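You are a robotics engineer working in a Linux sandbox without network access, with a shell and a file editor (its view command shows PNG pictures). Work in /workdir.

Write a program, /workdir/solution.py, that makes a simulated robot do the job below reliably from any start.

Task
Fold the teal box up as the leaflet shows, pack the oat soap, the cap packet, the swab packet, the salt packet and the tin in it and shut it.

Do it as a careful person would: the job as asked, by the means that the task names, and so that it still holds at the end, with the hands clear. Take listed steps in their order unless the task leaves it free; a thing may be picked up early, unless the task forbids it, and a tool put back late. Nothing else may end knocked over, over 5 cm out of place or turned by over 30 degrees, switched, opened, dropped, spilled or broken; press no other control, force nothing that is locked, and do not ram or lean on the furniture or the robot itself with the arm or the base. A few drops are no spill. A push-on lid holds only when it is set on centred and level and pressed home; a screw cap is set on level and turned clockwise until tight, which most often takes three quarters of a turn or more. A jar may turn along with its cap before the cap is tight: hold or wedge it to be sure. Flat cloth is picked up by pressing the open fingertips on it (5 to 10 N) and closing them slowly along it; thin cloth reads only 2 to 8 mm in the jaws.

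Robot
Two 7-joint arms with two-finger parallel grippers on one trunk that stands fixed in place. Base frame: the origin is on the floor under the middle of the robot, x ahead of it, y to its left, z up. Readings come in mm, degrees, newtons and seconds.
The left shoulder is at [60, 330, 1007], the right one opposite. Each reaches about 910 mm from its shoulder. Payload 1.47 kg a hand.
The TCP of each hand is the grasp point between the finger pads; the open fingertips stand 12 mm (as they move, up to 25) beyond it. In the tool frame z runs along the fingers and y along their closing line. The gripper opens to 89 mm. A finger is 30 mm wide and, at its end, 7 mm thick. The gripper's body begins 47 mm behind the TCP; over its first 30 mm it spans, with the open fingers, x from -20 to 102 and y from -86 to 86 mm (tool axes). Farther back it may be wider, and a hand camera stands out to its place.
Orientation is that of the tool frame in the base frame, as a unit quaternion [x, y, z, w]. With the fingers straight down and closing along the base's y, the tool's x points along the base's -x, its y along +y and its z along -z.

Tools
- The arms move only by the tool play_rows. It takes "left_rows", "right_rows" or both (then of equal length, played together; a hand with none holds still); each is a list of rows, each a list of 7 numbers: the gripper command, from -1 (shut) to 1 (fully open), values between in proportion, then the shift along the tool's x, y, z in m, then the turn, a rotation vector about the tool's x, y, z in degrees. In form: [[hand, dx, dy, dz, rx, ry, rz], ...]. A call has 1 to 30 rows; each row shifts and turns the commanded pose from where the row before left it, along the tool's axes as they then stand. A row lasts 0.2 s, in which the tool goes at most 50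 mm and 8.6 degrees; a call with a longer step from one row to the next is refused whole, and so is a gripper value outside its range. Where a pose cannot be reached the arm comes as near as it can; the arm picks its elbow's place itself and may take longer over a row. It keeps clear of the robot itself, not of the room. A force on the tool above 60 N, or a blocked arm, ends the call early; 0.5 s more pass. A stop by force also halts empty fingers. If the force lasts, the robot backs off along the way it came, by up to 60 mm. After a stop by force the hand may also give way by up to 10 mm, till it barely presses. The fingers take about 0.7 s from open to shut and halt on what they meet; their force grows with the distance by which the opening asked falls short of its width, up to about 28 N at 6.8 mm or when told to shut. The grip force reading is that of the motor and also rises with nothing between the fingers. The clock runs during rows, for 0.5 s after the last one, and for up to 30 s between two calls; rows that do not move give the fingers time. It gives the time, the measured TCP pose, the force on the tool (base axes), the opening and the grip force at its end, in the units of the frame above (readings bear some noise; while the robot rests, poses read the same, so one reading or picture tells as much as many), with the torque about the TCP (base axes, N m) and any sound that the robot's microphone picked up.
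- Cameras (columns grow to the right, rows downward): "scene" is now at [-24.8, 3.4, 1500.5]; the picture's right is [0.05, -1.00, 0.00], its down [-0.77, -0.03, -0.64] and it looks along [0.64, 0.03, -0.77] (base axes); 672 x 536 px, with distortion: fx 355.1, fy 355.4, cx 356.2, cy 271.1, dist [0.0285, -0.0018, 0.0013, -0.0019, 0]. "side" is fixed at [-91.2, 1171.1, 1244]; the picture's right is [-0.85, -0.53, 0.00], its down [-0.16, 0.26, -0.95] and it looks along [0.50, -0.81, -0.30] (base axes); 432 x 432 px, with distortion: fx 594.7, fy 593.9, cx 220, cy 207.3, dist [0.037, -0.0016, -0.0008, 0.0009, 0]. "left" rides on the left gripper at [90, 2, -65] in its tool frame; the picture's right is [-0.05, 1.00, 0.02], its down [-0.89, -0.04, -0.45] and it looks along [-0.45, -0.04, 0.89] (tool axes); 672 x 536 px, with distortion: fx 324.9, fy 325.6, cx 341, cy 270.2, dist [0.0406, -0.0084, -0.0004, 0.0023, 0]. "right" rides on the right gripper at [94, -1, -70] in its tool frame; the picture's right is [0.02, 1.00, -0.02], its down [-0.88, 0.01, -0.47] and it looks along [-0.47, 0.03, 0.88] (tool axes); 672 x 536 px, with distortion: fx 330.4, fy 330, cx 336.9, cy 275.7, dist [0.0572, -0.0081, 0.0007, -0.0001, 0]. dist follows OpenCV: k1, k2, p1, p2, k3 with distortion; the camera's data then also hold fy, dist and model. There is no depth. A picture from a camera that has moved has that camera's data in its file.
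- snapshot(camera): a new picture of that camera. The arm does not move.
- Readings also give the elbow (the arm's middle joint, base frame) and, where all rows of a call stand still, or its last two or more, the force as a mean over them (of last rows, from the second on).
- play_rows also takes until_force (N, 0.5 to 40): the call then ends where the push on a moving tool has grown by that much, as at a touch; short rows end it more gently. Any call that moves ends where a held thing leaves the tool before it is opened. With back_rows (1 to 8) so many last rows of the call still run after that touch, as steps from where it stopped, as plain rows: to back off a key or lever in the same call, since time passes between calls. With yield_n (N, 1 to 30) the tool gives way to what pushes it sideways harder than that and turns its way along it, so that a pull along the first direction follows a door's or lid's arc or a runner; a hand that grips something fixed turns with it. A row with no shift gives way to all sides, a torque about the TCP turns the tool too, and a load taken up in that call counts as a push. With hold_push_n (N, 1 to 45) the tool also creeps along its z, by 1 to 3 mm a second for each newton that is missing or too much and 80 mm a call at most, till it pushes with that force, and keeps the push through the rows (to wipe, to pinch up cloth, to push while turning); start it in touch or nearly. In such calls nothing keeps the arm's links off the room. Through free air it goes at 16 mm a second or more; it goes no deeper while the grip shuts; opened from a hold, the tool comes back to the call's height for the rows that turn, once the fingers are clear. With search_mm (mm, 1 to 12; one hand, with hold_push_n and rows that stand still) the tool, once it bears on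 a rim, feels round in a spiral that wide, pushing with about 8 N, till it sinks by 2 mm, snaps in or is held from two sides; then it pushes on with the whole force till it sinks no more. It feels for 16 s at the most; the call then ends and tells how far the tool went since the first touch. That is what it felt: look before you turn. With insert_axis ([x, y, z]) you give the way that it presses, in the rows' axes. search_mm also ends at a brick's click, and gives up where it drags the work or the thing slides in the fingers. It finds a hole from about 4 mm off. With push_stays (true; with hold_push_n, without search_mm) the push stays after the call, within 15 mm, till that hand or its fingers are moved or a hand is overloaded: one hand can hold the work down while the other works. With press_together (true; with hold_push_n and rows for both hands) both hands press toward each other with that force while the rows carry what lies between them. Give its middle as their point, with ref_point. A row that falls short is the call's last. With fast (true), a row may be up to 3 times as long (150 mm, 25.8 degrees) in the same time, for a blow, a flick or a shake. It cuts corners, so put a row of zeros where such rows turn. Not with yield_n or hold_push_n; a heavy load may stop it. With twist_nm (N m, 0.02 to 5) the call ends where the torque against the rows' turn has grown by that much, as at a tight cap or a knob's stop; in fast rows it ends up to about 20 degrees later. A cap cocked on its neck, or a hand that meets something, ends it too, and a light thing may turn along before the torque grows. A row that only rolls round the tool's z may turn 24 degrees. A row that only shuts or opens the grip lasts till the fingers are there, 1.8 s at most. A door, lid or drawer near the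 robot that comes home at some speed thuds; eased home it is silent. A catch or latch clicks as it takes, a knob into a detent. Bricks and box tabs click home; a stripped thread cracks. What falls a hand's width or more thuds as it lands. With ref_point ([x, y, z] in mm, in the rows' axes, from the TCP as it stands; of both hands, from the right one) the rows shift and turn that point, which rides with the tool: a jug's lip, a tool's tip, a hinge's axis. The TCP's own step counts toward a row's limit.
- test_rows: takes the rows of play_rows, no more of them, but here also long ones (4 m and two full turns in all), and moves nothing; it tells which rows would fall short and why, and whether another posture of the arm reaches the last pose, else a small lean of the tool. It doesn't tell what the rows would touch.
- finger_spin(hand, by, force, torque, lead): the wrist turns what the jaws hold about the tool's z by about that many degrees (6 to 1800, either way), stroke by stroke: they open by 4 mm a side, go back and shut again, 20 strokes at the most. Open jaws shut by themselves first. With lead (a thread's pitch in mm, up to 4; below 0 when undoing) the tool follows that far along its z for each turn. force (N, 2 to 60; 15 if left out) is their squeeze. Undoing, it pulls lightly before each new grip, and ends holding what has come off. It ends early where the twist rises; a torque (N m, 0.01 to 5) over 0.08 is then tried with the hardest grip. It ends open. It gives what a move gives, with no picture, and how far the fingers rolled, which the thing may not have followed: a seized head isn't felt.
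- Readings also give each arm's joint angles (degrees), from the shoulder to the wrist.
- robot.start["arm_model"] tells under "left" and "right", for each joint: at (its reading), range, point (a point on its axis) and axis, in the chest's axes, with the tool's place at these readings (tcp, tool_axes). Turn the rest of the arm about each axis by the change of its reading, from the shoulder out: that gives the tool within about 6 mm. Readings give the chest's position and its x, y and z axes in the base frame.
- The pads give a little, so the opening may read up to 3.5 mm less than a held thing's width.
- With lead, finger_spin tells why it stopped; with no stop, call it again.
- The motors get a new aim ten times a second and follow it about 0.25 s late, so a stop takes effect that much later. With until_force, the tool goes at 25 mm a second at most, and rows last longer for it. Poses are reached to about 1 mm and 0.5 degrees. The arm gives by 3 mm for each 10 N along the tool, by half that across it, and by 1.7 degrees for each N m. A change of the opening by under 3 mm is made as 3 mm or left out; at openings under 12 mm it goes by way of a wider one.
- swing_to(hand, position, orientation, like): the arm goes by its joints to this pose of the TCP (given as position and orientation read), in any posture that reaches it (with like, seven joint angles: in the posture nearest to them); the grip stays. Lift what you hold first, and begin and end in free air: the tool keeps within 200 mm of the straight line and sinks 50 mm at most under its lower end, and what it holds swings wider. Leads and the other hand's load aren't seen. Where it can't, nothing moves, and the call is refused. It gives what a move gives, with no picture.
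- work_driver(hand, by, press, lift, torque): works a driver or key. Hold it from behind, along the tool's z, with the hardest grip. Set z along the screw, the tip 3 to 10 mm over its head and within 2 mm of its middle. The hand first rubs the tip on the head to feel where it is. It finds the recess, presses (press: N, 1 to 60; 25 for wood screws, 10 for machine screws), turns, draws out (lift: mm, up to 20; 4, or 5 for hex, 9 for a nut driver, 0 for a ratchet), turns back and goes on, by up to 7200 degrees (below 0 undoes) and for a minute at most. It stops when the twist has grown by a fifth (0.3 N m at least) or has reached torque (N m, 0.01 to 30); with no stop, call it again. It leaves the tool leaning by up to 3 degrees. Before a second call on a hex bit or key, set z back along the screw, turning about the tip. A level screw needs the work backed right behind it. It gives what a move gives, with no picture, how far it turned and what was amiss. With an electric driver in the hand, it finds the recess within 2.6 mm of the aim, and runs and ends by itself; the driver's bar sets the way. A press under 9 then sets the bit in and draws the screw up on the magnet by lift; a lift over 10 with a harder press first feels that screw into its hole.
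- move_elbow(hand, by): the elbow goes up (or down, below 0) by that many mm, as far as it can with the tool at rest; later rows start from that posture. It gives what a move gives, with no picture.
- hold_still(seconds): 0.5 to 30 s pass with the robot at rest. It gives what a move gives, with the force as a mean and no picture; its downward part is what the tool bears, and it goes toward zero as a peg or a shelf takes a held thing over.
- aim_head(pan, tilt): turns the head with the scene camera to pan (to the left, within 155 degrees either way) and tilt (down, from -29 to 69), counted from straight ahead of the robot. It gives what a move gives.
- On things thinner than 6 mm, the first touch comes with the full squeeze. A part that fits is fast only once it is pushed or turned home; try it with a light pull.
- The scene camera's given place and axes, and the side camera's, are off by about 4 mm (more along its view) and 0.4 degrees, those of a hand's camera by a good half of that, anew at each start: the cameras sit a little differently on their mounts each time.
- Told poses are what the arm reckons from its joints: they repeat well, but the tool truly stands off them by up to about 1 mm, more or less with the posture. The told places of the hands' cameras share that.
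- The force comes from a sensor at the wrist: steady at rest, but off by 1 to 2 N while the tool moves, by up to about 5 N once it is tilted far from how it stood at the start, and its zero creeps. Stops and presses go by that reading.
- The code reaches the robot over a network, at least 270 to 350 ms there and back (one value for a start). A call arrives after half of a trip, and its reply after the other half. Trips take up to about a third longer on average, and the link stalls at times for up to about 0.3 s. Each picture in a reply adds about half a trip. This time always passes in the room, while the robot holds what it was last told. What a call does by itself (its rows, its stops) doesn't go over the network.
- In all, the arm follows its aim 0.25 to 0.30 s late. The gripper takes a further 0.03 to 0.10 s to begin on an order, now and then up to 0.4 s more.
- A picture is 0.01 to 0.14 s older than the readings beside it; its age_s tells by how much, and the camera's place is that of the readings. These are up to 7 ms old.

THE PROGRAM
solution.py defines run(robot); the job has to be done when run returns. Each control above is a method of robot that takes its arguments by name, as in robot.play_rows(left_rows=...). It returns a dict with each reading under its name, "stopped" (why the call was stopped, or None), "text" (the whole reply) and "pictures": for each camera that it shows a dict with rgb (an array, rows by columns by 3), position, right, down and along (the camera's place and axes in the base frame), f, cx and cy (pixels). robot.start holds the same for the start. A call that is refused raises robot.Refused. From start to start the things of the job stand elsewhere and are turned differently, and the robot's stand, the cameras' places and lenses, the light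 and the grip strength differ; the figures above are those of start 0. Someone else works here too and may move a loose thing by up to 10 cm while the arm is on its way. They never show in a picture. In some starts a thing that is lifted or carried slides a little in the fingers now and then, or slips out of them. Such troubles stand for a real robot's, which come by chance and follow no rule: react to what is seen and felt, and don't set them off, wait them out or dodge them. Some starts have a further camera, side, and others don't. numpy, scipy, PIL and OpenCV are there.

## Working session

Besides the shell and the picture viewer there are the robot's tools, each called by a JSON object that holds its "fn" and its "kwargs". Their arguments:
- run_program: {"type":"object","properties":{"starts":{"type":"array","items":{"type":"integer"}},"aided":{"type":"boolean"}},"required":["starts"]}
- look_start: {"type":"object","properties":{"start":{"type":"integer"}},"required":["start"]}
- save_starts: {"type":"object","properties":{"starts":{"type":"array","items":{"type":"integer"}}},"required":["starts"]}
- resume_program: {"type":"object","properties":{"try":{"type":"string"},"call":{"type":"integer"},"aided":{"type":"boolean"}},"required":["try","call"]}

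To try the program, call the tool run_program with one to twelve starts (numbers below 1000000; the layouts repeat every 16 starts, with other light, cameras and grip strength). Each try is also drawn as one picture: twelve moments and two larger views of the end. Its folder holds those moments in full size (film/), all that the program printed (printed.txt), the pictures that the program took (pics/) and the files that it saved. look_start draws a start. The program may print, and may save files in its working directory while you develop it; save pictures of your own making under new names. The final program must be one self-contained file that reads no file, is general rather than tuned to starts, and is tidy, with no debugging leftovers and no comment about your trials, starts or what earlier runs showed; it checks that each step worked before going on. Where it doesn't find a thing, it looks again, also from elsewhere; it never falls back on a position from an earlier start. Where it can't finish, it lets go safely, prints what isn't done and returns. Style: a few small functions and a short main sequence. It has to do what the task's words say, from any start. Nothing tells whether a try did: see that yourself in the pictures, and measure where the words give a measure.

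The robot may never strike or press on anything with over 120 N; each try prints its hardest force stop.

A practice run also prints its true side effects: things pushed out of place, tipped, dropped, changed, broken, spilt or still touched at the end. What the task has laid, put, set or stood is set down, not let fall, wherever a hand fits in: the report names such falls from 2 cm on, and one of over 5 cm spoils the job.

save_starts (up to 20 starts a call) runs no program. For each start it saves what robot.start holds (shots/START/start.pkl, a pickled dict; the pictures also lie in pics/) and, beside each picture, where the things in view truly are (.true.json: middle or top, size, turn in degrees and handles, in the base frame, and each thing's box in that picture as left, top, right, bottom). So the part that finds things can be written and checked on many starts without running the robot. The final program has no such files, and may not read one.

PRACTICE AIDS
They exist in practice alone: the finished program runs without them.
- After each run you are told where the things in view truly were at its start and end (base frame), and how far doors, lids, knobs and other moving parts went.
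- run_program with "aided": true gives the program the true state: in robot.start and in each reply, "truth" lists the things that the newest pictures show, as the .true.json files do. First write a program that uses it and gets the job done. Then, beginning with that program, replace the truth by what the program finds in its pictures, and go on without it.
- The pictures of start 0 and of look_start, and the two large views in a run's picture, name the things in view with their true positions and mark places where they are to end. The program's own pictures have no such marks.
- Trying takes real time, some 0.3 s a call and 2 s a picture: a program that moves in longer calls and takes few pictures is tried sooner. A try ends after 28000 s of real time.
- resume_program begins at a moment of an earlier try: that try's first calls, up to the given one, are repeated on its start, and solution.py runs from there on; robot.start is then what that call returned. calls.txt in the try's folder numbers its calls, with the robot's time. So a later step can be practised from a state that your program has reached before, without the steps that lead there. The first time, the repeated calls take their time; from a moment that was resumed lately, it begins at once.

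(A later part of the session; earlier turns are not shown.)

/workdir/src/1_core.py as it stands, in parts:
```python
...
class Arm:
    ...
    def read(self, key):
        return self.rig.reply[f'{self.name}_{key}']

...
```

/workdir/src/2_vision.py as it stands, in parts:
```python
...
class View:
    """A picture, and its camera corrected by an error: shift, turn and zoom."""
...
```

View /workdir/runs/061_start12/film.png

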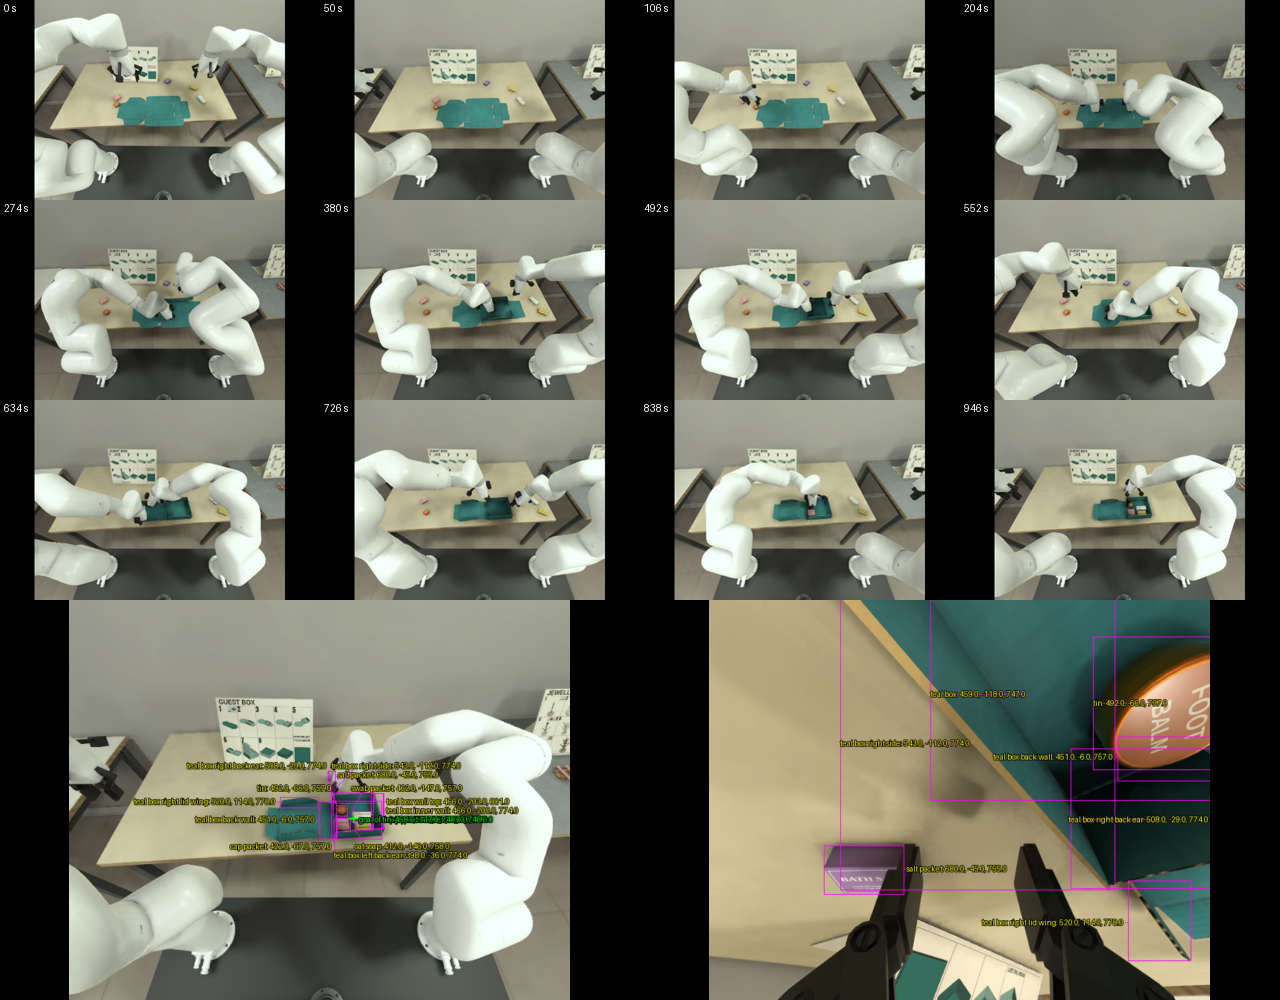

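```bash
cd /workdir && grep -E "slide|prepare" runs/061_start0/detail.txt | cut -c1-300 | head -12; echo; grep -E "slide|prepare" runs/061_start12/detail.txt | cut -c1-300; echo; awk '$1>=316 && $1<=350' runs/061_start12/detail.txt | cut -c1-260
```

```text
84 t205 slide/visit L [ -0.2 191.2 6.9] F[0.2 0.2 0.3] g0 q[-32, 25, 48, 130, -32, 37, 157]  (array([ 1.1, -0.6,  0.1]), -0.0, 0)
85 t211 slide/visit R [ 1.7 -51. 8. ] F[ 0.1 -0.2 0.4] g0 q[5, 49, 32, 85, -30, 55, 110]  (array([ 1.1, -0.6,  0.1]), -0.0, 0)
86 t212 prepare/slide L [ -0.6 190.1 0.7] F[-2.4 3.6 9.4] g0 q[-30, 26, 46, 130, -33, 36, 157] R [ 1.8 -51.8 0.5] F[-2.9 -0.9 6.1] g0 q[6, 50, 32, 85, -30, 54, 110]  (array([ 1.1, -0.6,  0.1]), -0.0, 0)
87 t219 prepare/slide L [-92.4 100.3 0.7] F[ 2.7 4.5 11.2] g0 q[-18, 32, 51, 126, -40, 40, 151] R [-207.2 -112.8 -1.1] F[2.7 0.5 4.4] g0 q[-13, 16, 34, 139, -18, 29, 127]  (array([ 0.2, -0.1,  0.1]), -0.0, 0)
88 t221 prepare/slide L [-96.1 100. 198.5] F[ 0.1 0.6 -0.1] g0 q[-55, 8, 91, 117, -9, 64, 129] R [-209.3 -112.5 199.5] F[0.1 0.4 0. ] g0 q[-17, -12, 37, 127, 8, 62, 107]  (array([ 0.2, -0.1,  0.1]), -0.0, 0)
92 t226 slide/visit L [ -0.4 190.2 6.9] F[0.4 0.1 0.1] g0 q[-20, 35, 53, 122, -41, 44, 137]  (array([114.2, 166.4,   0.1]), 40.5, 0)
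93 t229 slide/visit R [ 1.2 -49.9 6.3] F[ 0.4 -0. 0.3] g0 q[-18, 12, 42, 143, -17, 29, 141]  (array([114.2, 166.4,   0.1]), 40.5, 0)
94 t230 prepare/slide L [ -0.8 189.8 0.8] F[-3.3 1.3 10.7] g0 q[-19, 35, 52, 122, -42, 43, 137] R [ 1.2 -49.6 -1.2] F[-2.5 -1.8 8.8] g0 q[-17, 14, 40, 143, -19, 28, 143]  (array([114.2, 166.4,   0.1]), 40.5, 0)
95 t234 prepare/slide L [-19.3 180.6 0.9] F[3.2 2.6 7.5] g0 q[-17, 31, 50, 126, -40, 39, 150] R [ 28.3 -53.6 -1.2] F[-5.1 0.5 9.6] g0 q[-19, 17, 40, 139, -22, 30, 130]  (array([114.2, 166.4,   0.1]), 40.5, 0)
96 t236 prepare/slide L [-23.6 178.9 198.9] F[ 0.1 -0.1 0.3] g0 q[-54, 6, 90, 117, -7, 63, 128] R [ 28.5 -55.3 199.2] F[0.4 0.2 0.1] g0 q[-26, -14, 45, 127, 11, 63, 105]  (array([114.2, 166.4,   0.1]), 40.5, 0)
100 t241 slide/visit L [ -1.2 190.1 6.2] F[ 0.1 -0.2 -0.1] g0 q[-21, 34, 53, 122, -41, 43, 134]  (array([111.9, 159.7,   0.1]), 41.7, 0)
101 t244 slide/visit R [ 1.3 -49.9 6.6] F[ 0. -0.1 0. ] g0 q[-23, 14, 48, 142, -22, 30, 148]  (array([111.9, 159.7,   0.1]), 41.7, 0)

84 t199 slide/visit L [ -0.4 190.2 7.8] F[ 0.3 -0.1 0.1] g0 q[-95, -17, 118, 143, 29, 32, 91]  (array([0.4, 0. , 0.6]), 0.6, 0)
85 t204 slide/visit R [ 0.4 -50.3 7.9] F[ 0. 0.2 -0.1] g0 q[-86, -35, 121, 126, 44, 44, 94]  (array([0.4, 0. , 0.6]), 0.6, 0)
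86 t206 prepare/slide L [ -0.3 189.9 0.8] F[-3.6 2. 12.6] g0 q[-97, -19, 121, 142, 32, 32, 89] R [ 0.4 -50. 0.8] F[-3.6 -1.9 9.9] g0 q[-86, -36, 122, 126, 46, 44, 93]  (array([0.4, 0. , 0.6]), 0.6, 0)
87 t209 prepare/slide L [-2.6 72.8 1. ] F[ 0.4 5.2 11.4] g0 q[-92, -27, 128, 131, 36, 37, 104] R [ 8.1 -165.9 0.9] F[ 0.5 3.4 10.1] g0 q[-92, -29, 117, 136, 45, 38, 77]  (array([  10.7, -106.3,    0.6]), 2.6, 0)
88 t212 prepare/slide L [ -4.6 70.8 199.8] F[ 0.5 -0. 0.1] g0 q[-70, 11, 110, 120, -12, 64, 138] R [ 6.3 -169.1 198.9] F[ 0.2 -0. 0. ] g0 q[-52, -27, 66, 126, 26, 69, 87]  (array([   9.7, -108.2,    0.6]), 2.6, 0)
92 t216 slide/visit L [ -0.4 189.8 7.4] F[0.1 0.1 0. ] g0 q[-92, -26, 126, 131, 36, 38, 102]  (array([ 0.2, -0.5,  0.6]), -0.3, 0)
93 t220 slide/visit R [ -0.2 -50.7 7.3] F[ 0.2 0.1 -0.1] g0 q[-92, -28, 117, 135, 42, 39, 80]  (array([ 0.2, -0.5,  0.6]), -0.3, 0)
94 t221 prepare/slide L [ -0.2 189.6 1.1] F[-3.5 2.6 12.2] g0 q[-93, -28, 127, 131, 38, 38, 101] R [ -0.1 -50. 1. ] F[-4.9 -1.4 13.4] g0 q[-93, -29, 119, 135, 43, 39, 78]  (array([ 0.2, -0.5,  0.6]), -0.3, 0)
95 t225 prepare/slide L [ -1.5 180.9 1. ] F[ 1.8 5.7 10.8] g0 q[-91, -28, 127, 130, 38, 38, 102] R [ -2.9 -58.8 0.8] F[ 0.8 2.8 10. ] g0 q[-92, -28, 118, 137, 43, 38, 78]  (array([-1.4, -8.4,  0.6]), -0.3, 0)
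96 t227 prepare/slide L [ -5.3 179.4 199.7] F[ 0. 0.2 -0.2] g0 q[-71, 12, 110, 120, -12, 64, 139] R [ -6.4 -61.5 199.5] F[ 0.1 -0.1 0. ] g0 q[-51, -27, 65, 126, 26, 68, 87]  (array([ -2.5, -10.3,   0.6]), -0.3, 0)

316 t677 fold_back/stand_by L [ -0.4 406.9 205.8] F[-0.2 -0.8 -0.1] g0 q[5, -20, 3, 136, -2, 65, 103] fS=89 fBE=88 fW=95 FL=48 nS=90 nBE=87 nW=95 (array([ 0.3, -2.4,  0.6]), -0.2, 0)
317 t678 stand_by/settle L [ -0.1 404.3 230.4] F[-0.2 -0.4 -0.3] g0 q[5, -22, 2, 133, 1, 69, 100] fS=89 fBE=88 fW=95 FL=48 nS=90 nBE=87 nW=95 (array([ 0.3, -2.4,  0.6]), -0.2, 0)
319 t682 visit/lift R [ -4.8 238.8 126.1] F[ 0.1 -0.5 -0.5] g0 q[33, 15, 13, 117, 33, 34, 105] fS=89 fBE=88 fW=95 FL=48 nS=90 nBE=87 nW=95 (array([ 0.3, -2.4,  0.6]), -0.2, 0)
320 t685 hold_ridge/visit R [ -0.8 -93. 53.7] F[-0.5 -1.1 2.4] g0 q[7, 6, -4, 139, 45, 46, 54] fS=89 fFE=90 fBE=88 FW=90 WT=90 IW=90 nS=90 nFE=90 nBE=87 (array([ 0.3, -1.4,  0.6]), -0.2, 0)
321 t686 hold_ridge/press R [ -0.5 -94.1 53.1] F[ 0.5 0.4 11.6] g0 q[7, 6, -4, 139, 46, 45, 53] fS=89 fFE=90 fBE=88 FW=90 WT=90 IW=90 nS=90 nFE=90 nBE=87 (array([ 0.3, -1.4,  0.6]), -0.2, 0)
322 t688 hold_ridge/press R [ -0.4 -94. 53. ] F[-0.2 0.2 13.8] g0 q[7, 6, -4, 139, 46, 45, 53] fS=89 fFE=90 fBE=88 FW=90 WT=90 IW=90 nS=90 nFE=90 nBE=87 (array([ 0.3, -2.4,  0.6]), -0.2, 0)
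326 t693 fold_back/visit L [-79. 215.5 18.1] F[-0.4 -0.2 -0.1] g36 q[24, 2, 8, 151, 56, 28, 77] fFE=90 FW=90 WT=90 IW=90 FL=48 nS=90 nFE=90 nW=95 (array([-0.1,  0.8,  0.6]), -0.3, 0)
327 t695 _run_code/fold_back L [-78.9 215.7 18.3] F[-0. -0.6 -0.1] g2 q[24, 2, 8, 151, 56, 28, 77] fFE=90 FW=90 WT=90 IW=90 FL=48 nS=90 nFE=90 nW=96 (array([-0. ,  1.8,  0.6]), -0.3, 0)
328 t702 _run_code/fold_back L [-79.3 114.8 127.6] F[-0.5 1.9 2.5] g2 q[49, 43, 13, 72, -21, 111, 162] fFE=90 FW=90 WT=90 IW=90 FL=48 nFE=90 nBE=89 nW=96 (array([-0.1,  0.8,  0.6]), 0.7, 0)
329 t706 _run_code/fold_back L [-79. 194.3 74.9] F[ 0.2 -3.3 -0.9] g2 q[28, 1, 13, 136, 2, 48, 136] fFE=90 FW=90 WT=90 IW=90 FL=48 nFE=90 nBE=87 nW=96 (array([-0.1,  0.8,  1.6]), 0.7, 1)
330 t709 _run_code/fold_back L [-79.6 194. 74.8] F[-0.4 -0.7 -0.2] g36 q[28, 2, 12, 136, 2, 49, 136] fFE=90 FW=90 WT=90 IW=90 FL=48 nFE=90 nBE=87 nW=95 (array([-0.1,  0.8,  0.6]), 0.7, 0)
331 t716 _run_code/fold_back L [ -0.1 345.8 28.3] F[-1.8 3.7 3.6] g0 q[20, 3, -16, 149, 53, 37, 53] fS=89 fFE=90 FW=90 WT=90 IW=90 LID=-4 FL=39 nS=90 nFE=90 (array([-0.2, -0.2,  0.6]), -0.3, 0)
332 t723 _run_code/fold_back L [ -0.2 82.6 153.7] F[-0.2 -0.2 -0.2] g0 q[35, 5, 4, 123, 22, 40, 117] fS=89 fFE=90 fBE=88 FW=90 WT=90 IW=90 nS=90 nFE=90 nBE=87 (array([ 0.6, -3.2,  0.6]), -0.3, 0)
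333 t726 _run_code/fold_back L [ -0.3 82.6 153.7] F[-0.2 -0.2 -0.2] g0 q[35, 5, 4, 123, 22, 40, 117] fS=89 fFE=90 fBE=88 FW=90 WT=90 IW=90 nS=90 nFE=90 nBE=87 (array([ 0.6, -3.2,  0.6]), -0.3, 0)
334 t730 _run_code/fold_back L [ -0.6 300.9 132.4] F[-0.2 -0.3 -0.6] g0 q[20, -12, -15, 146, 44, 48, 68] fS=89 fFE=90 FW=90 WT=90 IW=90 FL=37 nS=90 nFE=90 nW=95 (array([ 0.7, -2.2,  0.6]), -0.3, 0)
338 t733 pack_all/stand_by L [ -0.4 392.9 210.5] F[-0.5 0.1 -0.4] g0 q[11, -20, -22, 139, 30, 66, 71] fS=89 fFE=90 fBE=88 FW=90 WT=90 IW=90 nS=90 nFE=90 nBE=87 (array([ 0.7, -2.2,  0.6]), -0.3, 0)
339 t735 stand_by/settle L [ -0.2 404.9 229.9] F[-0.3 -0.5 -0.3] g0 q[6, -22, 0, 133, 0, 69, 101] fS=89 fFE=90 fBE=88 FW=90 WT=90 IW=90 nS=90 nFE=90 nBE=87 (array([ 0.7, -2.2,  0.6]), -0.3, 0)
341 t740 park/settle L [-70.9 686. 304. ] F[-0.2 -0.6 -0.1] g0 q[-38, -24, -2, 122, -1, 82, -40] fS=89 fFE=90 fBE=88 FW=90 WT=90 IW=90 nS=90 nFE=90 nBE=87 (array([ 0.7, -2.2,  0.6]), -0.3, 0)
343 t743 stand_by/lift R [ -1.2 -93.6 116.3] F[ 0.5 -0.2 -0.2] g0 q[6, -2, -5, 137, 38, 53, 62] fS=89 fFE=90 fBE=88 FW=90 WT=90 IW=90 nS=90 nFE=90 nBE=87 (array([-0.1,  0.8,  0.6]), -0.3, 0)
344 t746 pack_all/stand_by R [ -0.2 -244.1 208.9] F[ 0.3 -0.2 -0.1] g0 q[-4, -2, -16, 120, 27, 77, 56] fS=89 fFE=90 fBE=88 FW=90 WT=90 IW=90 nS=90 nFE=90 nBE=87 (array([-0.1,  0.8,  0.6]), -0.3, 0)
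345 t748 stand_by/settle R [ 0.3 -255.1 229.8] F[ 0.2 -0.1 -0.2] g0 q[-6, -12, 0, 124, 0, 68, 80] fS=89 fFE=90 fBE=88 FW=90 WT=90 IW=90 nS=90 nFE=90 nBE=87 (array([-0.1,  0.8,  0.6]), -0.3, 0)
347 t753 park/settle R [-154.8 -431.3 303.9] F[ 0.3 -0.1 -0.3] g0 q[-38, -24, -2, 123, 0, 81, -40]  (array([-0.1,  0.8,  0.6]), -0.3, 0)
```

```bash
cd /workdir && cat dev/back053.py; awk '$1>=100 && $1<=150' runs/061_start12/detail.txt | cut -c1-230
```

```text
def back(b, X):
    L, R = b.L, b.R
    over(R, X.pose((0, -85, 56), tool(180, 45, (0, -1)), (0, 6.5, 24.3)))
    for i in range(2): R.by(-give(R, 20 * Z - R.force()), step=4, wait=1)
    R.st(); X.update()
    def grip(a, up=0):
        return X.pose(vec(0, 86, 0) + rx(a).apply([-78.5, 129, 18 + up]), rx(a) * ry(6) * tool(270, 24, (0, 1)))
    over(L, grip(0), gap=36); L.st(); b.tl()
    L.go(L.p, gap=0); L.st('shut'); b.tl()
    for a0, a in ((0, 20), (20, 50), (50, 70)):
        sweep(L, grip, a0, a, 5); L.st(str(a)); b.tl()
    L.go(L.p, wait=10); b.snap('scene')
    sweep(L, grip, 70, 27, 5); b.tl()
    L.go(L.p, gap=36); b.tl('open')
    L.through([grip(27, 50)]); b.tl()
    def pose(a, r, lean): return X.pose((0, 86 + r * cosd(a), r * sind(a)), tool(270, lean, (0, 1)), CORNER)
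    L.through([pose(48, 250, 10), pose(30, 255, 28), pose(8, 245, 28)], gap=0); b.tl()
    way = [(8, 245, 28), (6, 205, 28), (25, 185, 40), (50, 170, 50), (75, 160, 40), (97, 160, 20)]
    for a, c in zip(way, way[1:]):
        L.through([pose(*f) for f in np.linspace(a, c, 8)[1:]]); L.st(str(c)); b.tl()
    L.go(L.p, wait=15); b.tl(); b.snap('scene')
    L.through([pose(70, 170, 40), pose(45, 190, 45), pose(35, 245, 35)], step=15); b.tl('rest'); b.snap('scene')
def shut(b, X):
    L, R = b.L, b.R
    R.p = vec(483.5, -216.8, 811.3)
    def pose(a, r, lean): return X.pose((0, 86 + r * cosd(a), r * sind(a)), tool(270, lean, (0, 1)), CORNER)
    L.through([pose(30, 255, 30), pose(10, 245, 28), pose(8, 205, 28), pose(25, 185, 40), pose(50, 170, 50), pose(75, 160, 40), pose(90, 160, 25)], step=15); b.tl()
    def pose(a): return X.pose((0, 86 + (106 + (a - 90) / 10) * cosd(a), 55 + (106 + (a - 90) / 10) * sind(a)), tool(270, np.interp(a, [90, 130], [25, 0]), (0, 1)), CORNER)
    a0 = 90
    for a in (110, 130, 145, 155, 160, 164, 168):
        sweep(L, pose, a0, a, 4); a0 = a; L.st(str(a)); b.tl()
    b.snap('right'); b.snap('scene')
    R.by(give(R, R.force() * 1.3), step=6); R.by(X.B.apply([0, -60, 30]), step=10); b.tl()
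    for a in (174, 178, 180):
        sweep(L, pose, a0, a, 3); a0 = a; L.st(str(a)); b.tl()
    for F in (5, 10, 20):
        L.by(-give(L, F * Z - L.force()), step=3, wait=3); L.st(); b.tl()
    b.snap('right')
    unpin(L); b.tl(); lift(L, 200); b.tl(); b.snap('right'); b.snap('scene'); b.last = b.r.hold_still(seconds=5); b.tl()
def tuck(b, X):
    L, R = b.L, b.R
    R.p = vec(483.5, -216.8, 811.3); L.p = vec(488, -109.1, 890.3)
    R.by(give(R, R.force() * 1.3), step=6); R.by(X.B.apply([0, -20, 10]), step=10); b.tl(); X.update()
    def lid(a, s, depth): return vec(0, 86, 54) + rx(a).apply([0, s, depth])
    def pose(a): return X.pose(lid(a, 106 + (a - 90) / 10, -1), tool(270), CORNER)
    def poke(a, s): return X.pose(lid(a, s, 24), tool(180, 50, (0, -1)))
    sweep(L, pose, 145, 157, 4); b.tl(); L.st()
    R.through([poke(157, 190), poke(157, 162)], step=8); b.tl(); R.st()
    b.play({L: arc(pose, 157, 166, 3), R: arc(lambda a: poke(a, 162), 157, 166, 3)}); b.tl(); L.st(); R.st()
    b.snap('right')
    R.by(X.B.apply([0, -60, 30]), step=10); b.tl()
    a0 = 166
    for a in (174, 178, 180):
        sweep(L, pose, a0, a, 3); a0 = a; L.st(str(a)); b.tl()
    for F in (3, 6, 10):
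        L.by(-give(L, F * Z - L.force()), step=3, wait=3); L.st(); b.tl()
    b.snap('right')
    unpin(L); b.tl(); lift(L, 200); b.tl(); b.snap('right'); b.snap('scene'); b.last = b.r.hold_still(seconds=5); b.tl()
STAGES = (tuck,)
100 t231 fold_sides/stand_by R [ 0.1 -255.6 204.8] F[0. 0.3 0.3] g0 q[-61, -19, 50, 128, 16, 66, 66]  (array([ 0.5, -0.1,  0.6]), -0.3, 0)
101 t234 stand_by/settle R [ -0.3 -255.2 230.1] F[ 0.1 0.2 -0.1] g0 q[-7, -13, 1, 125, 0, 68, 169]  (array([ 0.5, -0.1,  0.6]), -0.3, 0)
103 t238 pin/visit L [-55.6 41.4 8.4] F[0.6 0.3 1.9] g0 q[0, 30, 45, 137, -3, 2, 134]  (array([ 0.5, -1.1,  0.6]), -0.3, 0)
104 t240 pin/press L [-56.1 41.6 7.9] F[-1.9 0.1 26. ] g0 q[0, 30, 45, 137, -3, 0, 134]  (array([ 0.5, -0.1,  0.6]), -0.3, 0)
108 t246 prise/visit R [157.7 21.1 -0.4] F[-1.2 0.4 3.2] g0 q[-110, -55, 123, 97, 54, 56, 169]  (array([0.2, 0.9, 0.6]), -0.4, 0)
109 t248 fold_up/prise R [154.2 21.9 0. ] F[ 4.1 -1.1 7.5] g0 q[-109, -55, 123, 99, 54, 55, 169]  (array([0.2, 0.9, 0.6]), -0.4, 0)
110 t249 fold_up/prise R [152.3 22.3 0.1] F[ 8.3 -0.3 5.7] g0 q[-109, -54, 123, 100, 54, 54, 169]  (array([0.2, 0.9, 0.6]), -0.4, 0)
111 t250 fold_up/prise R [152.3 22.2 0.1] F[10. -0.4 6.2] g0 q[-108, -54, 123, 100, 55, 54, 169]  (array([0.2, 0.9, 0.6]), -0.4, 0)
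112 t254 fold_up/prise R [118.5 21.9 50.1] F[ 5. -0.1 7.3] g0 q[-100, -46, 116, 107, 49, 56, 171] fS=68 (array([-0.8, -0.1,  0.6]), -0.4, 0)
113 t257 fold_up/prise R [163.1 21.9 9.4] F[0.1 0.2 0.1] g0 q[-111, -54, 123, 96, 52, 57, 170] fS=33 (array([-0.8, -0.1,  0.6]), -0.4, 0)
114 t259 push_over/visit R [162.8 -20.3 9.7] F[0.2 0.2 0. ] g0 q[-113, -52, 123, 100, 52, 55, 165] fS=33 (array([-0.8, -0.1,  0.6]), -0.4, 0)
115 t266 fold_up/push_over R [ 63.9 -20.3 20.6] F[ 2.4 -0.9 8.1] g0 q[-94, -41, 114, 123, 52, 47, 164] fS=151 fFE=-29 fBE=-29 (array([-0.8, -0.1,  0.6]), -0.4, 0)
116 t269 fold_up/push_over R [ 63.4 -20.2 19.9] F[ 2.1 -0.8 6.9] g0 q[-94, -41, 114, 123, 52, 47, 164] fS=152 fFE=-36 fBE=-36 (array([-0.8, -0.1,  0.6]), -0.4, 0)
117 t272 fold_up/push_over R [118.5 -20.8 35.3] F[0. 0.2 0.2] g0 q[-104, -45, 118, 110, 50, 54, 165] fS=88 fFE=-16 fBE=-16 (array([-0.8, -0.1,  0.6]), -0.4, 0)
118 t273 push_over/lift R [117.8 -20. 109.4] F[0.4 0.2 0.3] g0 q[-99, -39, 109, 108, 42, 61, 170] fS=88 fFE=-16 fBE=-16 (array([-0.8, -0.1,  0.6]), -0.4, 0)
122 t278 fold_sides/stand_by R [ 1.8 -254.9 204.9] F[0.2 0.2 0.1] g0 q[-73, -30, 58, 130, 28, 67, 146] fS=88 fBE=-16 (array([ 0.1, -0.1,  0.6]), -0.4, 0)
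123 t282 stand_by/settle R [ 1. -254.6 230.5] F[0.2 0.1 0.1] g0 q[-6, -13, 0, 125, 0, 68, -10] fS=88 fBE=-16 (array([ 0.1, -0.1,  0.6]), -0.4, 0)
125 t286 visit/lift L [-55.8 42.1 127.7] F[ 0.6 -0. -0.1] g0 q[-31, 15, 78, 135, 8, 20, 132] fS=88 fBE=-16 (array([-0.8,  0.9,  0.6]), -0.4, 0)
126 t289 pin/visit L [53.6 41.5 8.1] F[ 0.4 -0.6 1.9] g0 q[-5, 41, 43, 118, -12, 14, 132] fS=88 fFE=-16 fBE=-16 (array([-0.8, -0.1,  0.6]), -0.4, 0)
127 t291 pin/press L [53.6 41.9 8.2] F[-1.5 0.3 23.1] g0 q[-5, 41, 43, 119, -12, 13, 132] fS=88 fFE=-16 fBE=-16 (array([-0.8,  0.9,  0.6]), -0.4, 0)
131 t297 prise/visit R [-158.9 21.9 -1.8] F[ 0.1 -0.1 0. ] g0 q[11, -2, 34, 158, 7, 26, 33] fS=88 fFE=-16 fBE=-16 (array([0.3, 0.9, 0.6]), -0.2, 0)
132 t298 fold_up/prise R [-158.6 21.1 -3.8] F[ 0.8 -0.2 0.2] g0 q[11, -2, 34, 159, 7, 25, 34] fS=88 fFE=-16 fBE=-16 (array([0.3, 0.9, 0.6]), -0.2, 0)
133 t299 fold_up/prise R [-159.8 21.3 -5.5] F[ 0.3 -0.1 0. ] g0 q[11, -2, 34, 159, 7, 25, 34] fS=88 fFE=-16 fBE=-16 (array([0.3, 0.9, 0.6]), -0.2, 0)
134 t300 fold_up/prise R [-160.2 20. -7.6] F[ 0.4 -0.1 0. ] g0 q[10, -1, 34, 159, 6, 24, 34] fS=88 fFE=-16 fBE=-16 (array([0.3, 0.9, 0.6]), -0.2, 0)
135 t301 fold_up/prise R [-154.1 20.1 -7.3] F[ 0.3 -0.1 0. ] g0 q[10, 0, 33, 158, 5, 25, 34] fS=88 fFE=-16 fBE=-16 (array([0.3, 0.9, 0.6]), -0.2, 0)
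136 t303 fold_up/prise R [-151.7 20. -6.1] F[-7. -0.6 3.6] g0 q[10, 0, 33, 157, 5, 26, 34] fS=88 fFE=-16 fBE=-16 (array([1.3, 0.9, 0.6]), -0.2, 0)
137 t304 fold_up/prise R [-150.7 19.2 -5.9] F[-7.7 -0.5 -0.1] g0 q[10, 0, 33, 157, 5, 26, 34] fS=88 fFE=-16 fBE=-16 (array([2.3, 0.8, 0.6]), -0.2, 0)
138 t305 fold_up/prise R [-149.4 18.6 -5.6] F[-8.9 -0.5 -0.2] g0 q[10, 0, 33, 157, 4, 26, 34] fS=88 fFE=-16 fBE=-16 (array([3.3, 0.7, 0.6]), 0.8, 0)
139 t309 fold_up/prise R [-113. 19.5 43.2] F[-1.6 0.8 0.7] g0 q[8, -5, 30, 150, 7, 37, 28] fS=88 fFE=-16 fBE=-16 nS=71 (array([4.3, 0.6, 0.6]), 0.8, 0)
140 t312 fold_up/prise R [-164.5 21.3 8.5] F[ 0.4 -0. 0.3] g0 q[12, -6, 34, 159, 11, 28, 31] fS=88 fFE=-16 fBE=-16 nS=35 (array([4.3, 0.6, 0.6]), 0.8, 0)
141 t314 push_over/visit R [-164.3 -20.4 8.2] F[0.3 0.1 0.2] g0 q[11, -11, 29, 164, 15, 29, 23] fS=88 fFE=-16 fBE=-16 nS=35 (array([4.3, 0.6, 0.6]), 0.8, 0)
142 t321 fold_up/push_over R [-63.3 -19.9 18.8] F[-3.5 -1.2 7.9] g0 q[4, 4, 25, 146, -1, 33, 26] fS=88 fFE=-16 fBE=-16 nS=152 nFE=-32 nBE=-32 (array([4.3, 0.6, 0.6]), 0.8, 0)
143 t324 fold_up/push_over R [-63. -19.9 18.4] F[-2.7 -1.1 6.9] g0 q[4, 4, 25, 146, -1, 33, 26] fS=88 fFE=-16 fBE=-16 nS=152 nFE=-37 nBE=-37 (array([4.3, 0.6, 0.6]), 0.8, 0)
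144 t327 fold_up/push_over R [-119.2 -20.3 34.2] F[0.4 0.1 0. ] g0 q[8, -9, 27, 156, 9, 35, 22] fS=88 fFE=-16 fBE=-16 nS=88 nFE=-17 nBE=-17 (array([4.3, 0.6, 0.6]), 0.8, 0)
145 t328 push_over/lift R [-119.6 -20.2 108.4] F[0.3 0.1 0. ] g0 q[7, -22, 26, 151, 14, 52, 18] fS=88 fFE=-16 fBE=-16 nS=88 nFE=-17 nBE=-17 (array([4.3, 0.6, 0.6]), 0.8, 0)
149 t332 fold_ears/stand_by R [ -1.7 -255.7 204.7] F[0.7 0. 0.1] g0 q[-10, -10, 3, 126, 0, 67, -11] fS=88 fFE=-16 fBE=-16 nS=88 nBE=-17 (array([4.3, 0.6, 0.6]), 0.8, 0)
150 t336 stand_by/settle R [ 0.3 -255. 230.2] F[0.4 0.1 0. ] g0 q[-9, -13, 3, 125, 1, 68, 79] fS=88 fFE=-16 fBE=-16 nS=88 nBE=-17 (array([4.3, 0.6, 0.6]), 0.8, 0)
```

```bash
cd /workdir; awk '$1>=352 && $1<=390' runs/061_start12/detail.txt | sed 's/fS=.*(array/(/' | cut -c1-200; cat dev/off.py; cat dev/mont.py
```

```text
352 t758 pick_up/look_down_at L [ 85. 589.4 276.4] F[-0. -0.5 0.4] g89 q[-40, -24, 24, 135, 1, 41, 19] fW=95 FL=37 (array([-1. ,  1.3,  0.6]), 1.2, 0)
354 t765 pack/pick_up L [121.2 611.1 46.6] F[-0. -0.7 0.4] g75 q[-41, 21, 23, 118, -12, 43, 38] LID=-30 fW=95 FL=37 nW=95 (array([-1. ,  1.3,  0.6]), 1.2, 0)
356 t768 pack/pick_up L [120.6 610.9 0.8] F[-0.3 -0.4 0.1] g74 q[-39, 27, 20, 119, -16, 37, 40] LID=-30 fW=95 FL=37 nW=95 (array([-1. ,  1.3,  0.6]), 1.2, 0)
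357 t771 pack/pick_up L [120.9 611. 1.3] F[-0.5 -0.3 0.4] g49 q[-39, 27, 20, 119, -15, 37, 40] LID=-30 fW=95 FL=37 nW=95 (array([-1. ,  1.3,  0.6]), 1.2, 0)
358 t772 pack/pick_up L [120.3 611.5 16.5] F[-0.4 -0.7 -0.6] g49 q[-40, 25, 21, 119, -14, 39, 39] LID=-30 fW=95 FL=37 nW=95 (array([-1. ,  1.3,  0.6]), 1.2, 0)
359 t779 pack/put_down L [-33.4 50.5 162.9] F[-0.2 -0.7 -0.6] g49 q[1, 22, 55, 104, -21, 64, -24] (([-1. ,  1.3,  0.6]), 1.2, 0)
360 t781 pack/put_down L [-33.2 50.3 66.7] F[-0.4 -0.7 0. ] g49 q[5, 30, 48, 110, -29, 52, -19] (([-1. ,  1.3,  0.6]), 1.2, 0)
362 t785 pack/put_down L [-31.3 51.1 9.8] F[-0.1 -0.6 0.1] g49 q[8, 37, 44, 111, -36, 46, -15] (([-1. ,  1.3,  0.6]), 1.2, 0)
363 t787 pack/put_down L [-32.5 51.2 9.6] F[-0.1 -0.5 0.2] g59 q[8, 37, 44, 111, -36, 46, -15] (([-1. ,  1.3,  0.6]), 1.2, 0)
364 t790 pack/put_down L [-32. 50.6 209.6] F[-0.1 -0.5 -0.3] g59 q[0, 20, 56, 99, -18, 70, -26] (([-1. ,  1.3,  0.6]), 1.2, 0)
366 t792 park/settle L [-90.5 684.9 303.5] F[-0.2 -0.9 0.2] g59 q[-38, -24, -2, 123, -1, 81, -40]  (array([-1. ,  1.3,  0.6]), 1.2, 0)
371 t799 pick_up/look_down_at L [ -6. 518.4 275.8] F[ 0.1 -0.9 0.3] g89 q[-53, -40, 47, 133, 2, 68, 72] LID=-29 fW=95 FL=37 nW=95 (array([-1.1,  1.5,  0.6]), 1.2, 0)
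373 t819 pack/pick_up L [ 0.9 560.1 47.5] F[-0.2 -0.8 0. ] g66 q[-32, -1, 15, 146, 0, 35, -26] LID=-29 fW=95 FL=37 nW=95 (array([-1.1,  1.5,  0.6]), 1.2, 0)
375 t822 pack/pick_up L [ -0.1 559.6 2.2] F[-0.1 -0.6 0. ] g66 q[-31, 7, 14, 147, -4, 26, -23] BW=22 LID=-29 fW=95 FL=37 nW=95 (array([-1.1,  1.5,  0.6]), 1.2, 0)
376 t824 pack/pick_up L [ 0. 559.7 2.5] F[-0.1 -0.5 0.1] g42 q[-31, 6, 14, 147, -4, 26, -23] BW=22 LID=-29 fW=95 FL=37 nW=95 (array([-1.1,  1.5,  0.6]), 1.2, 0)
377 t826 pack/pick_up L [ -0.3 559.6 16.8] F[-0. -0.5 -0.3] g42 q[-31, 4, 14, 147, -2, 29, -24] BW=22 LID=-29 fW=95 FL=37 nW=95 (array([-1.1,  1.5,  0.6]), 1.2, 0)
378 t833 pack/put_down L [ 36.7 50.6 115.4] F[-0.3 -0.5 -0.2] g42 q[8, 33, 43, 95, -25, 62, -28] (([-1.1,  1.5,  0.6]), 1.2, 0)
379 t834 pack/put_down L [37.5 51. 67.9] F[-0. -0.8 -0.4] g42 q[9, 37, 41, 97, -28, 56, -27] (([-1.1,  1.5,  0.6]), 1.2, 0)
381 t838 pack/put_down L [37.1 50.4 2. ] F[-1.3 -0.5 1. ] g42 q[12, 43, 36, 99, -33, 49, -24] (([0.9, 1.4, 0.6]), 1.2, 0)
382 t840 pack/put_down L [37.8 51. 2. ] F[-0.2 -0.7 -0.1] g52 q[12, 43, 36, 99, -32, 49, -24] (([5.9, 1.1, 0.6]), 1.2, 0)
383 t843 pack/put_down L [ 37.1 50.3 202.8] F[-0.2 -0.5 -0.7] g52 q[9, 28, 44, 87, -20, 73, -32] (([5.9, 1.1, 0.6]), 1.2, 0)
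385 t846 park/settle L [-91.4 684.7 303.7] F[ 0.3 -0.7 0. ] g52 q[-39, -24, -1, 123, 0, 82, -40]  (array([5.9, 1.1, 0.6]), 1.2, 0)
390 t851 pick_up/look_down_at R [ 29.1 -284.3 275.1] F[ 0.1 -0.5 -0.6] g88 q[-41, -29, 33, 137, 4, 45, 27] (([-0.7,  1.3,  0.6]), 1.1, 0)
import glob, pickle, time, json, sys
for f in sorted(glob.glob('/workdir/src/*.py')): exec(compile(open(f).read(), f, 'exec'))
np.set_printoptions(suppress=True, precision=1, linewidth=200)
NAMES=('oat soap', 'cap packet', 'swab packet', 'salt packet', 'tin')
def survey(n):
    D = pickle.load(open(f'/workdir/data/s{n}.pkl', 'rb'))
    M = {c: np.zeros(7) for c in ('left', 'right', 'scene')}
    for d in D: d['view'] = View(d['pic'], M[d['cam']])
    return D, M, D[0]['truth']
def true_frame(T):
    ax=[]; 
    for k,t in T.items():
        if 'axis' in t: ax.append(nearest(bearing(t['axis']),T['teal box']['yaw'],90))
    P={'lid':(0,223.5),'lid flap':(0,329.9),'back wall':(0,113),'front wall':(0,-115.3),'wall top':(0,-144.7),'inner wall':(0,-173.3),'left side':(-110,-1.1),'right side':(110,-1.1)}
    A=np.array([P[k] for k in P if 'teal box '+k in T]); B=np.array([T['teal box '+k]['centre'][:2] for k in P if 'teal box '+k in T])
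    a=(A-A.mean(0))@[1,1j]; b=(B-B.mean(0))@[1,1j]; yaw=np.degrees(np.angle((b*a.conj()).sum()))
    o=B.mean(0)-spin(UP,yaw).apply([*A.mean(0),0])[:2]
    z=(T['teal box']['centre'][2]+sum(T['teal box']['foot_top_z']))/3
    return Frame(vec(*o,z),nearest(yaw,0,180),1 if abs(yaw)<90 else -1)

def calibrated(n):
    D,M,T=survey(n); C=pickle.load(open('/workdir/data/cal.pkl','rb'))
    for k in M: M[k][:]=C[n][1][k]
    return D,T,Frame(*C[n][0])
import sys, glob, os, cv2, numpy as np
# mont.py [run|-] cols scale  names...
runs = sorted(glob.glob('/workdir/runs/*'))
d = runs[-1] if sys.argv[1] == '-' else [r for r in runs if os.path.basename(r).startswith(sys.argv[1])][0]
cols, sc = int(sys.argv[2]), float(sys.argv[3])
fs = [f for f in sorted(glob.glob(d + '/pics/*.png')) if not os.path.basename(f).startswith('000')]
if len(sys.argv) > 4: fs = eval('[fs[i] for i in np.r_[%s]]' % sys.argv[4])
ims = []
for f in fs:
    im = cv2.imread(f)
    if 'scene' in f: im = im[130:450, 140:540]
    if 'side' in f: im = im[90:330, 110:410]
    im = cv2.resize(im, (int(672 * sc), int(536 * sc)), interpolation=cv2.INTER_CUBIC)
    cv2.putText(im, os.path.basename(f)[:-4], (5, 15), 0, .5, (0, 0, 255), 1); ims.append(im)
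ims += [ims[0] * 0] * (-len(ims) % cols)
cv2.imwrite('/workdir/tmp/a.png', np.vstack([np.hstack(ims[i:i + cols]) for i in range(0, len(ims), cols)]))
print(len(fs))
```

```bash
cd /workdir && cat >> dev/off.py <<'EOF'

def rec(run):
    d = glob.glob(f'/workdir/runs/{run}')[0]
    R, E = pickle.load(open(d + '/rec.pkl', 'rb'))
    for r in R: r['E'] = E
    return R
def view(r):
    p = dict(r['pic']); p['rgb'] = cv2.imdecode(p['rgb'], 1); return View(p, r['E'][r['cam']])
def sheet(ims, cols, sc=.5, labels=None):
    ims = [cv2.resize(np.ascontiguousarray(i[..., ::-1]), None, fx=sc, fy=sc, interpolation=cv2.INTER_AREA) for i in ims]
    for i, l in zip(ims, labels or []): cv2.putText(i, str(l), (4, 14), 0, .45, (0, 0, 255), 1)
    ims += [ims[0] * 0] * (-len(ims) % cols)
    cv2.imwrite('/workdir/tmp/a.png', np.vstack([np.hstack(ims[i:i + cols]) for i in range(0, len(ims), cols)]))
EOF
cat > tmp/t.py <<'EOF'
exec(open('/workdir/dev/off.py').read())
R=rec('061_start12')
S=[r for r in R if r['n'] in (361,365,372,374,380,384,398,402,416,420,427,429)]
for r in S: print(r['n'], r['who'], r['truth']['tin']['centre'], r['truth']['cap packet']['centre'], r['reply'][r['cam']+'_position'])
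sheet([view(r).picture['rgb'] for r in S],4,.5,[r['n'] for r in S])
EOF
python3 tmp/t.py; grep -n "^36[0-3]" runs/061_start12/calls.txt | cut -c1-400
```

```text
361 ['put_down', 'look'] [426.0, 438.0, 755.0] [417.0, -67.0, 815.0] [417.2, -70.5, 837.4]
365 ['put_down', 'look'] [426.0, 438.0, 755.0] [418.0, -67.0, 757.0] [418.4, -70.2, 980.3]
372 ['look_down_at', 'look'] [426.0, 438.0, 755.0] [418.0, -67.0, 757.0] [420.7, 387.2, 1043.8]
374 ['pick_up', 'look'] [426.0, 438.0, 755.0] [418.0, -67.0, 757.0] [426.7, 440.2, 818.2]
380 ['put_down', 'look'] [487.0, -67.0, 823.0] [418.0, -67.0, 757.0] [488.0, -66.5, 838.6]
384 ['put_down', 'look'] [491.0, -67.0, 757.0] [422.0, -67.0, 757.0] [487.6, -67.2, 973.5]
398 ['put_down', 'look'] [491.0, -67.0, 757.0] [422.0, -67.0, 757.0] [461.2, -147.1, 841.0]
402 ['put_down', 'look'] [492.0, -66.0, 757.0] [422.0, -67.0, 757.0] [460.6, -147.7, 975.1]
416 ['put_down', 'look'] [492.0, -66.0, 757.0] [422.0, -67.0, 757.0] [412.7, -146.7, 836.2]
420 ['put_down', 'look'] [492.0, -66.0, 757.0] [422.0, -67.0, 757.0] [412.8, -146.9, 972.9]
427 ['look_down_at', 'look'] [492.0, -66.0, 757.0] [422.0, -67.0, 757.0] [694.6, -58.3, 1043.0]
429 ['pick_up', 'look'] [492.0, -66.0, 757.0] [422.0, -67.0, 757.0] [742.8, -52.7, 817.1]
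360:360 780.7 s play_rows
361:361 781.1 s snapshot
362:362 784.7 s play_rows
363:363 786.6 s play_rows
```

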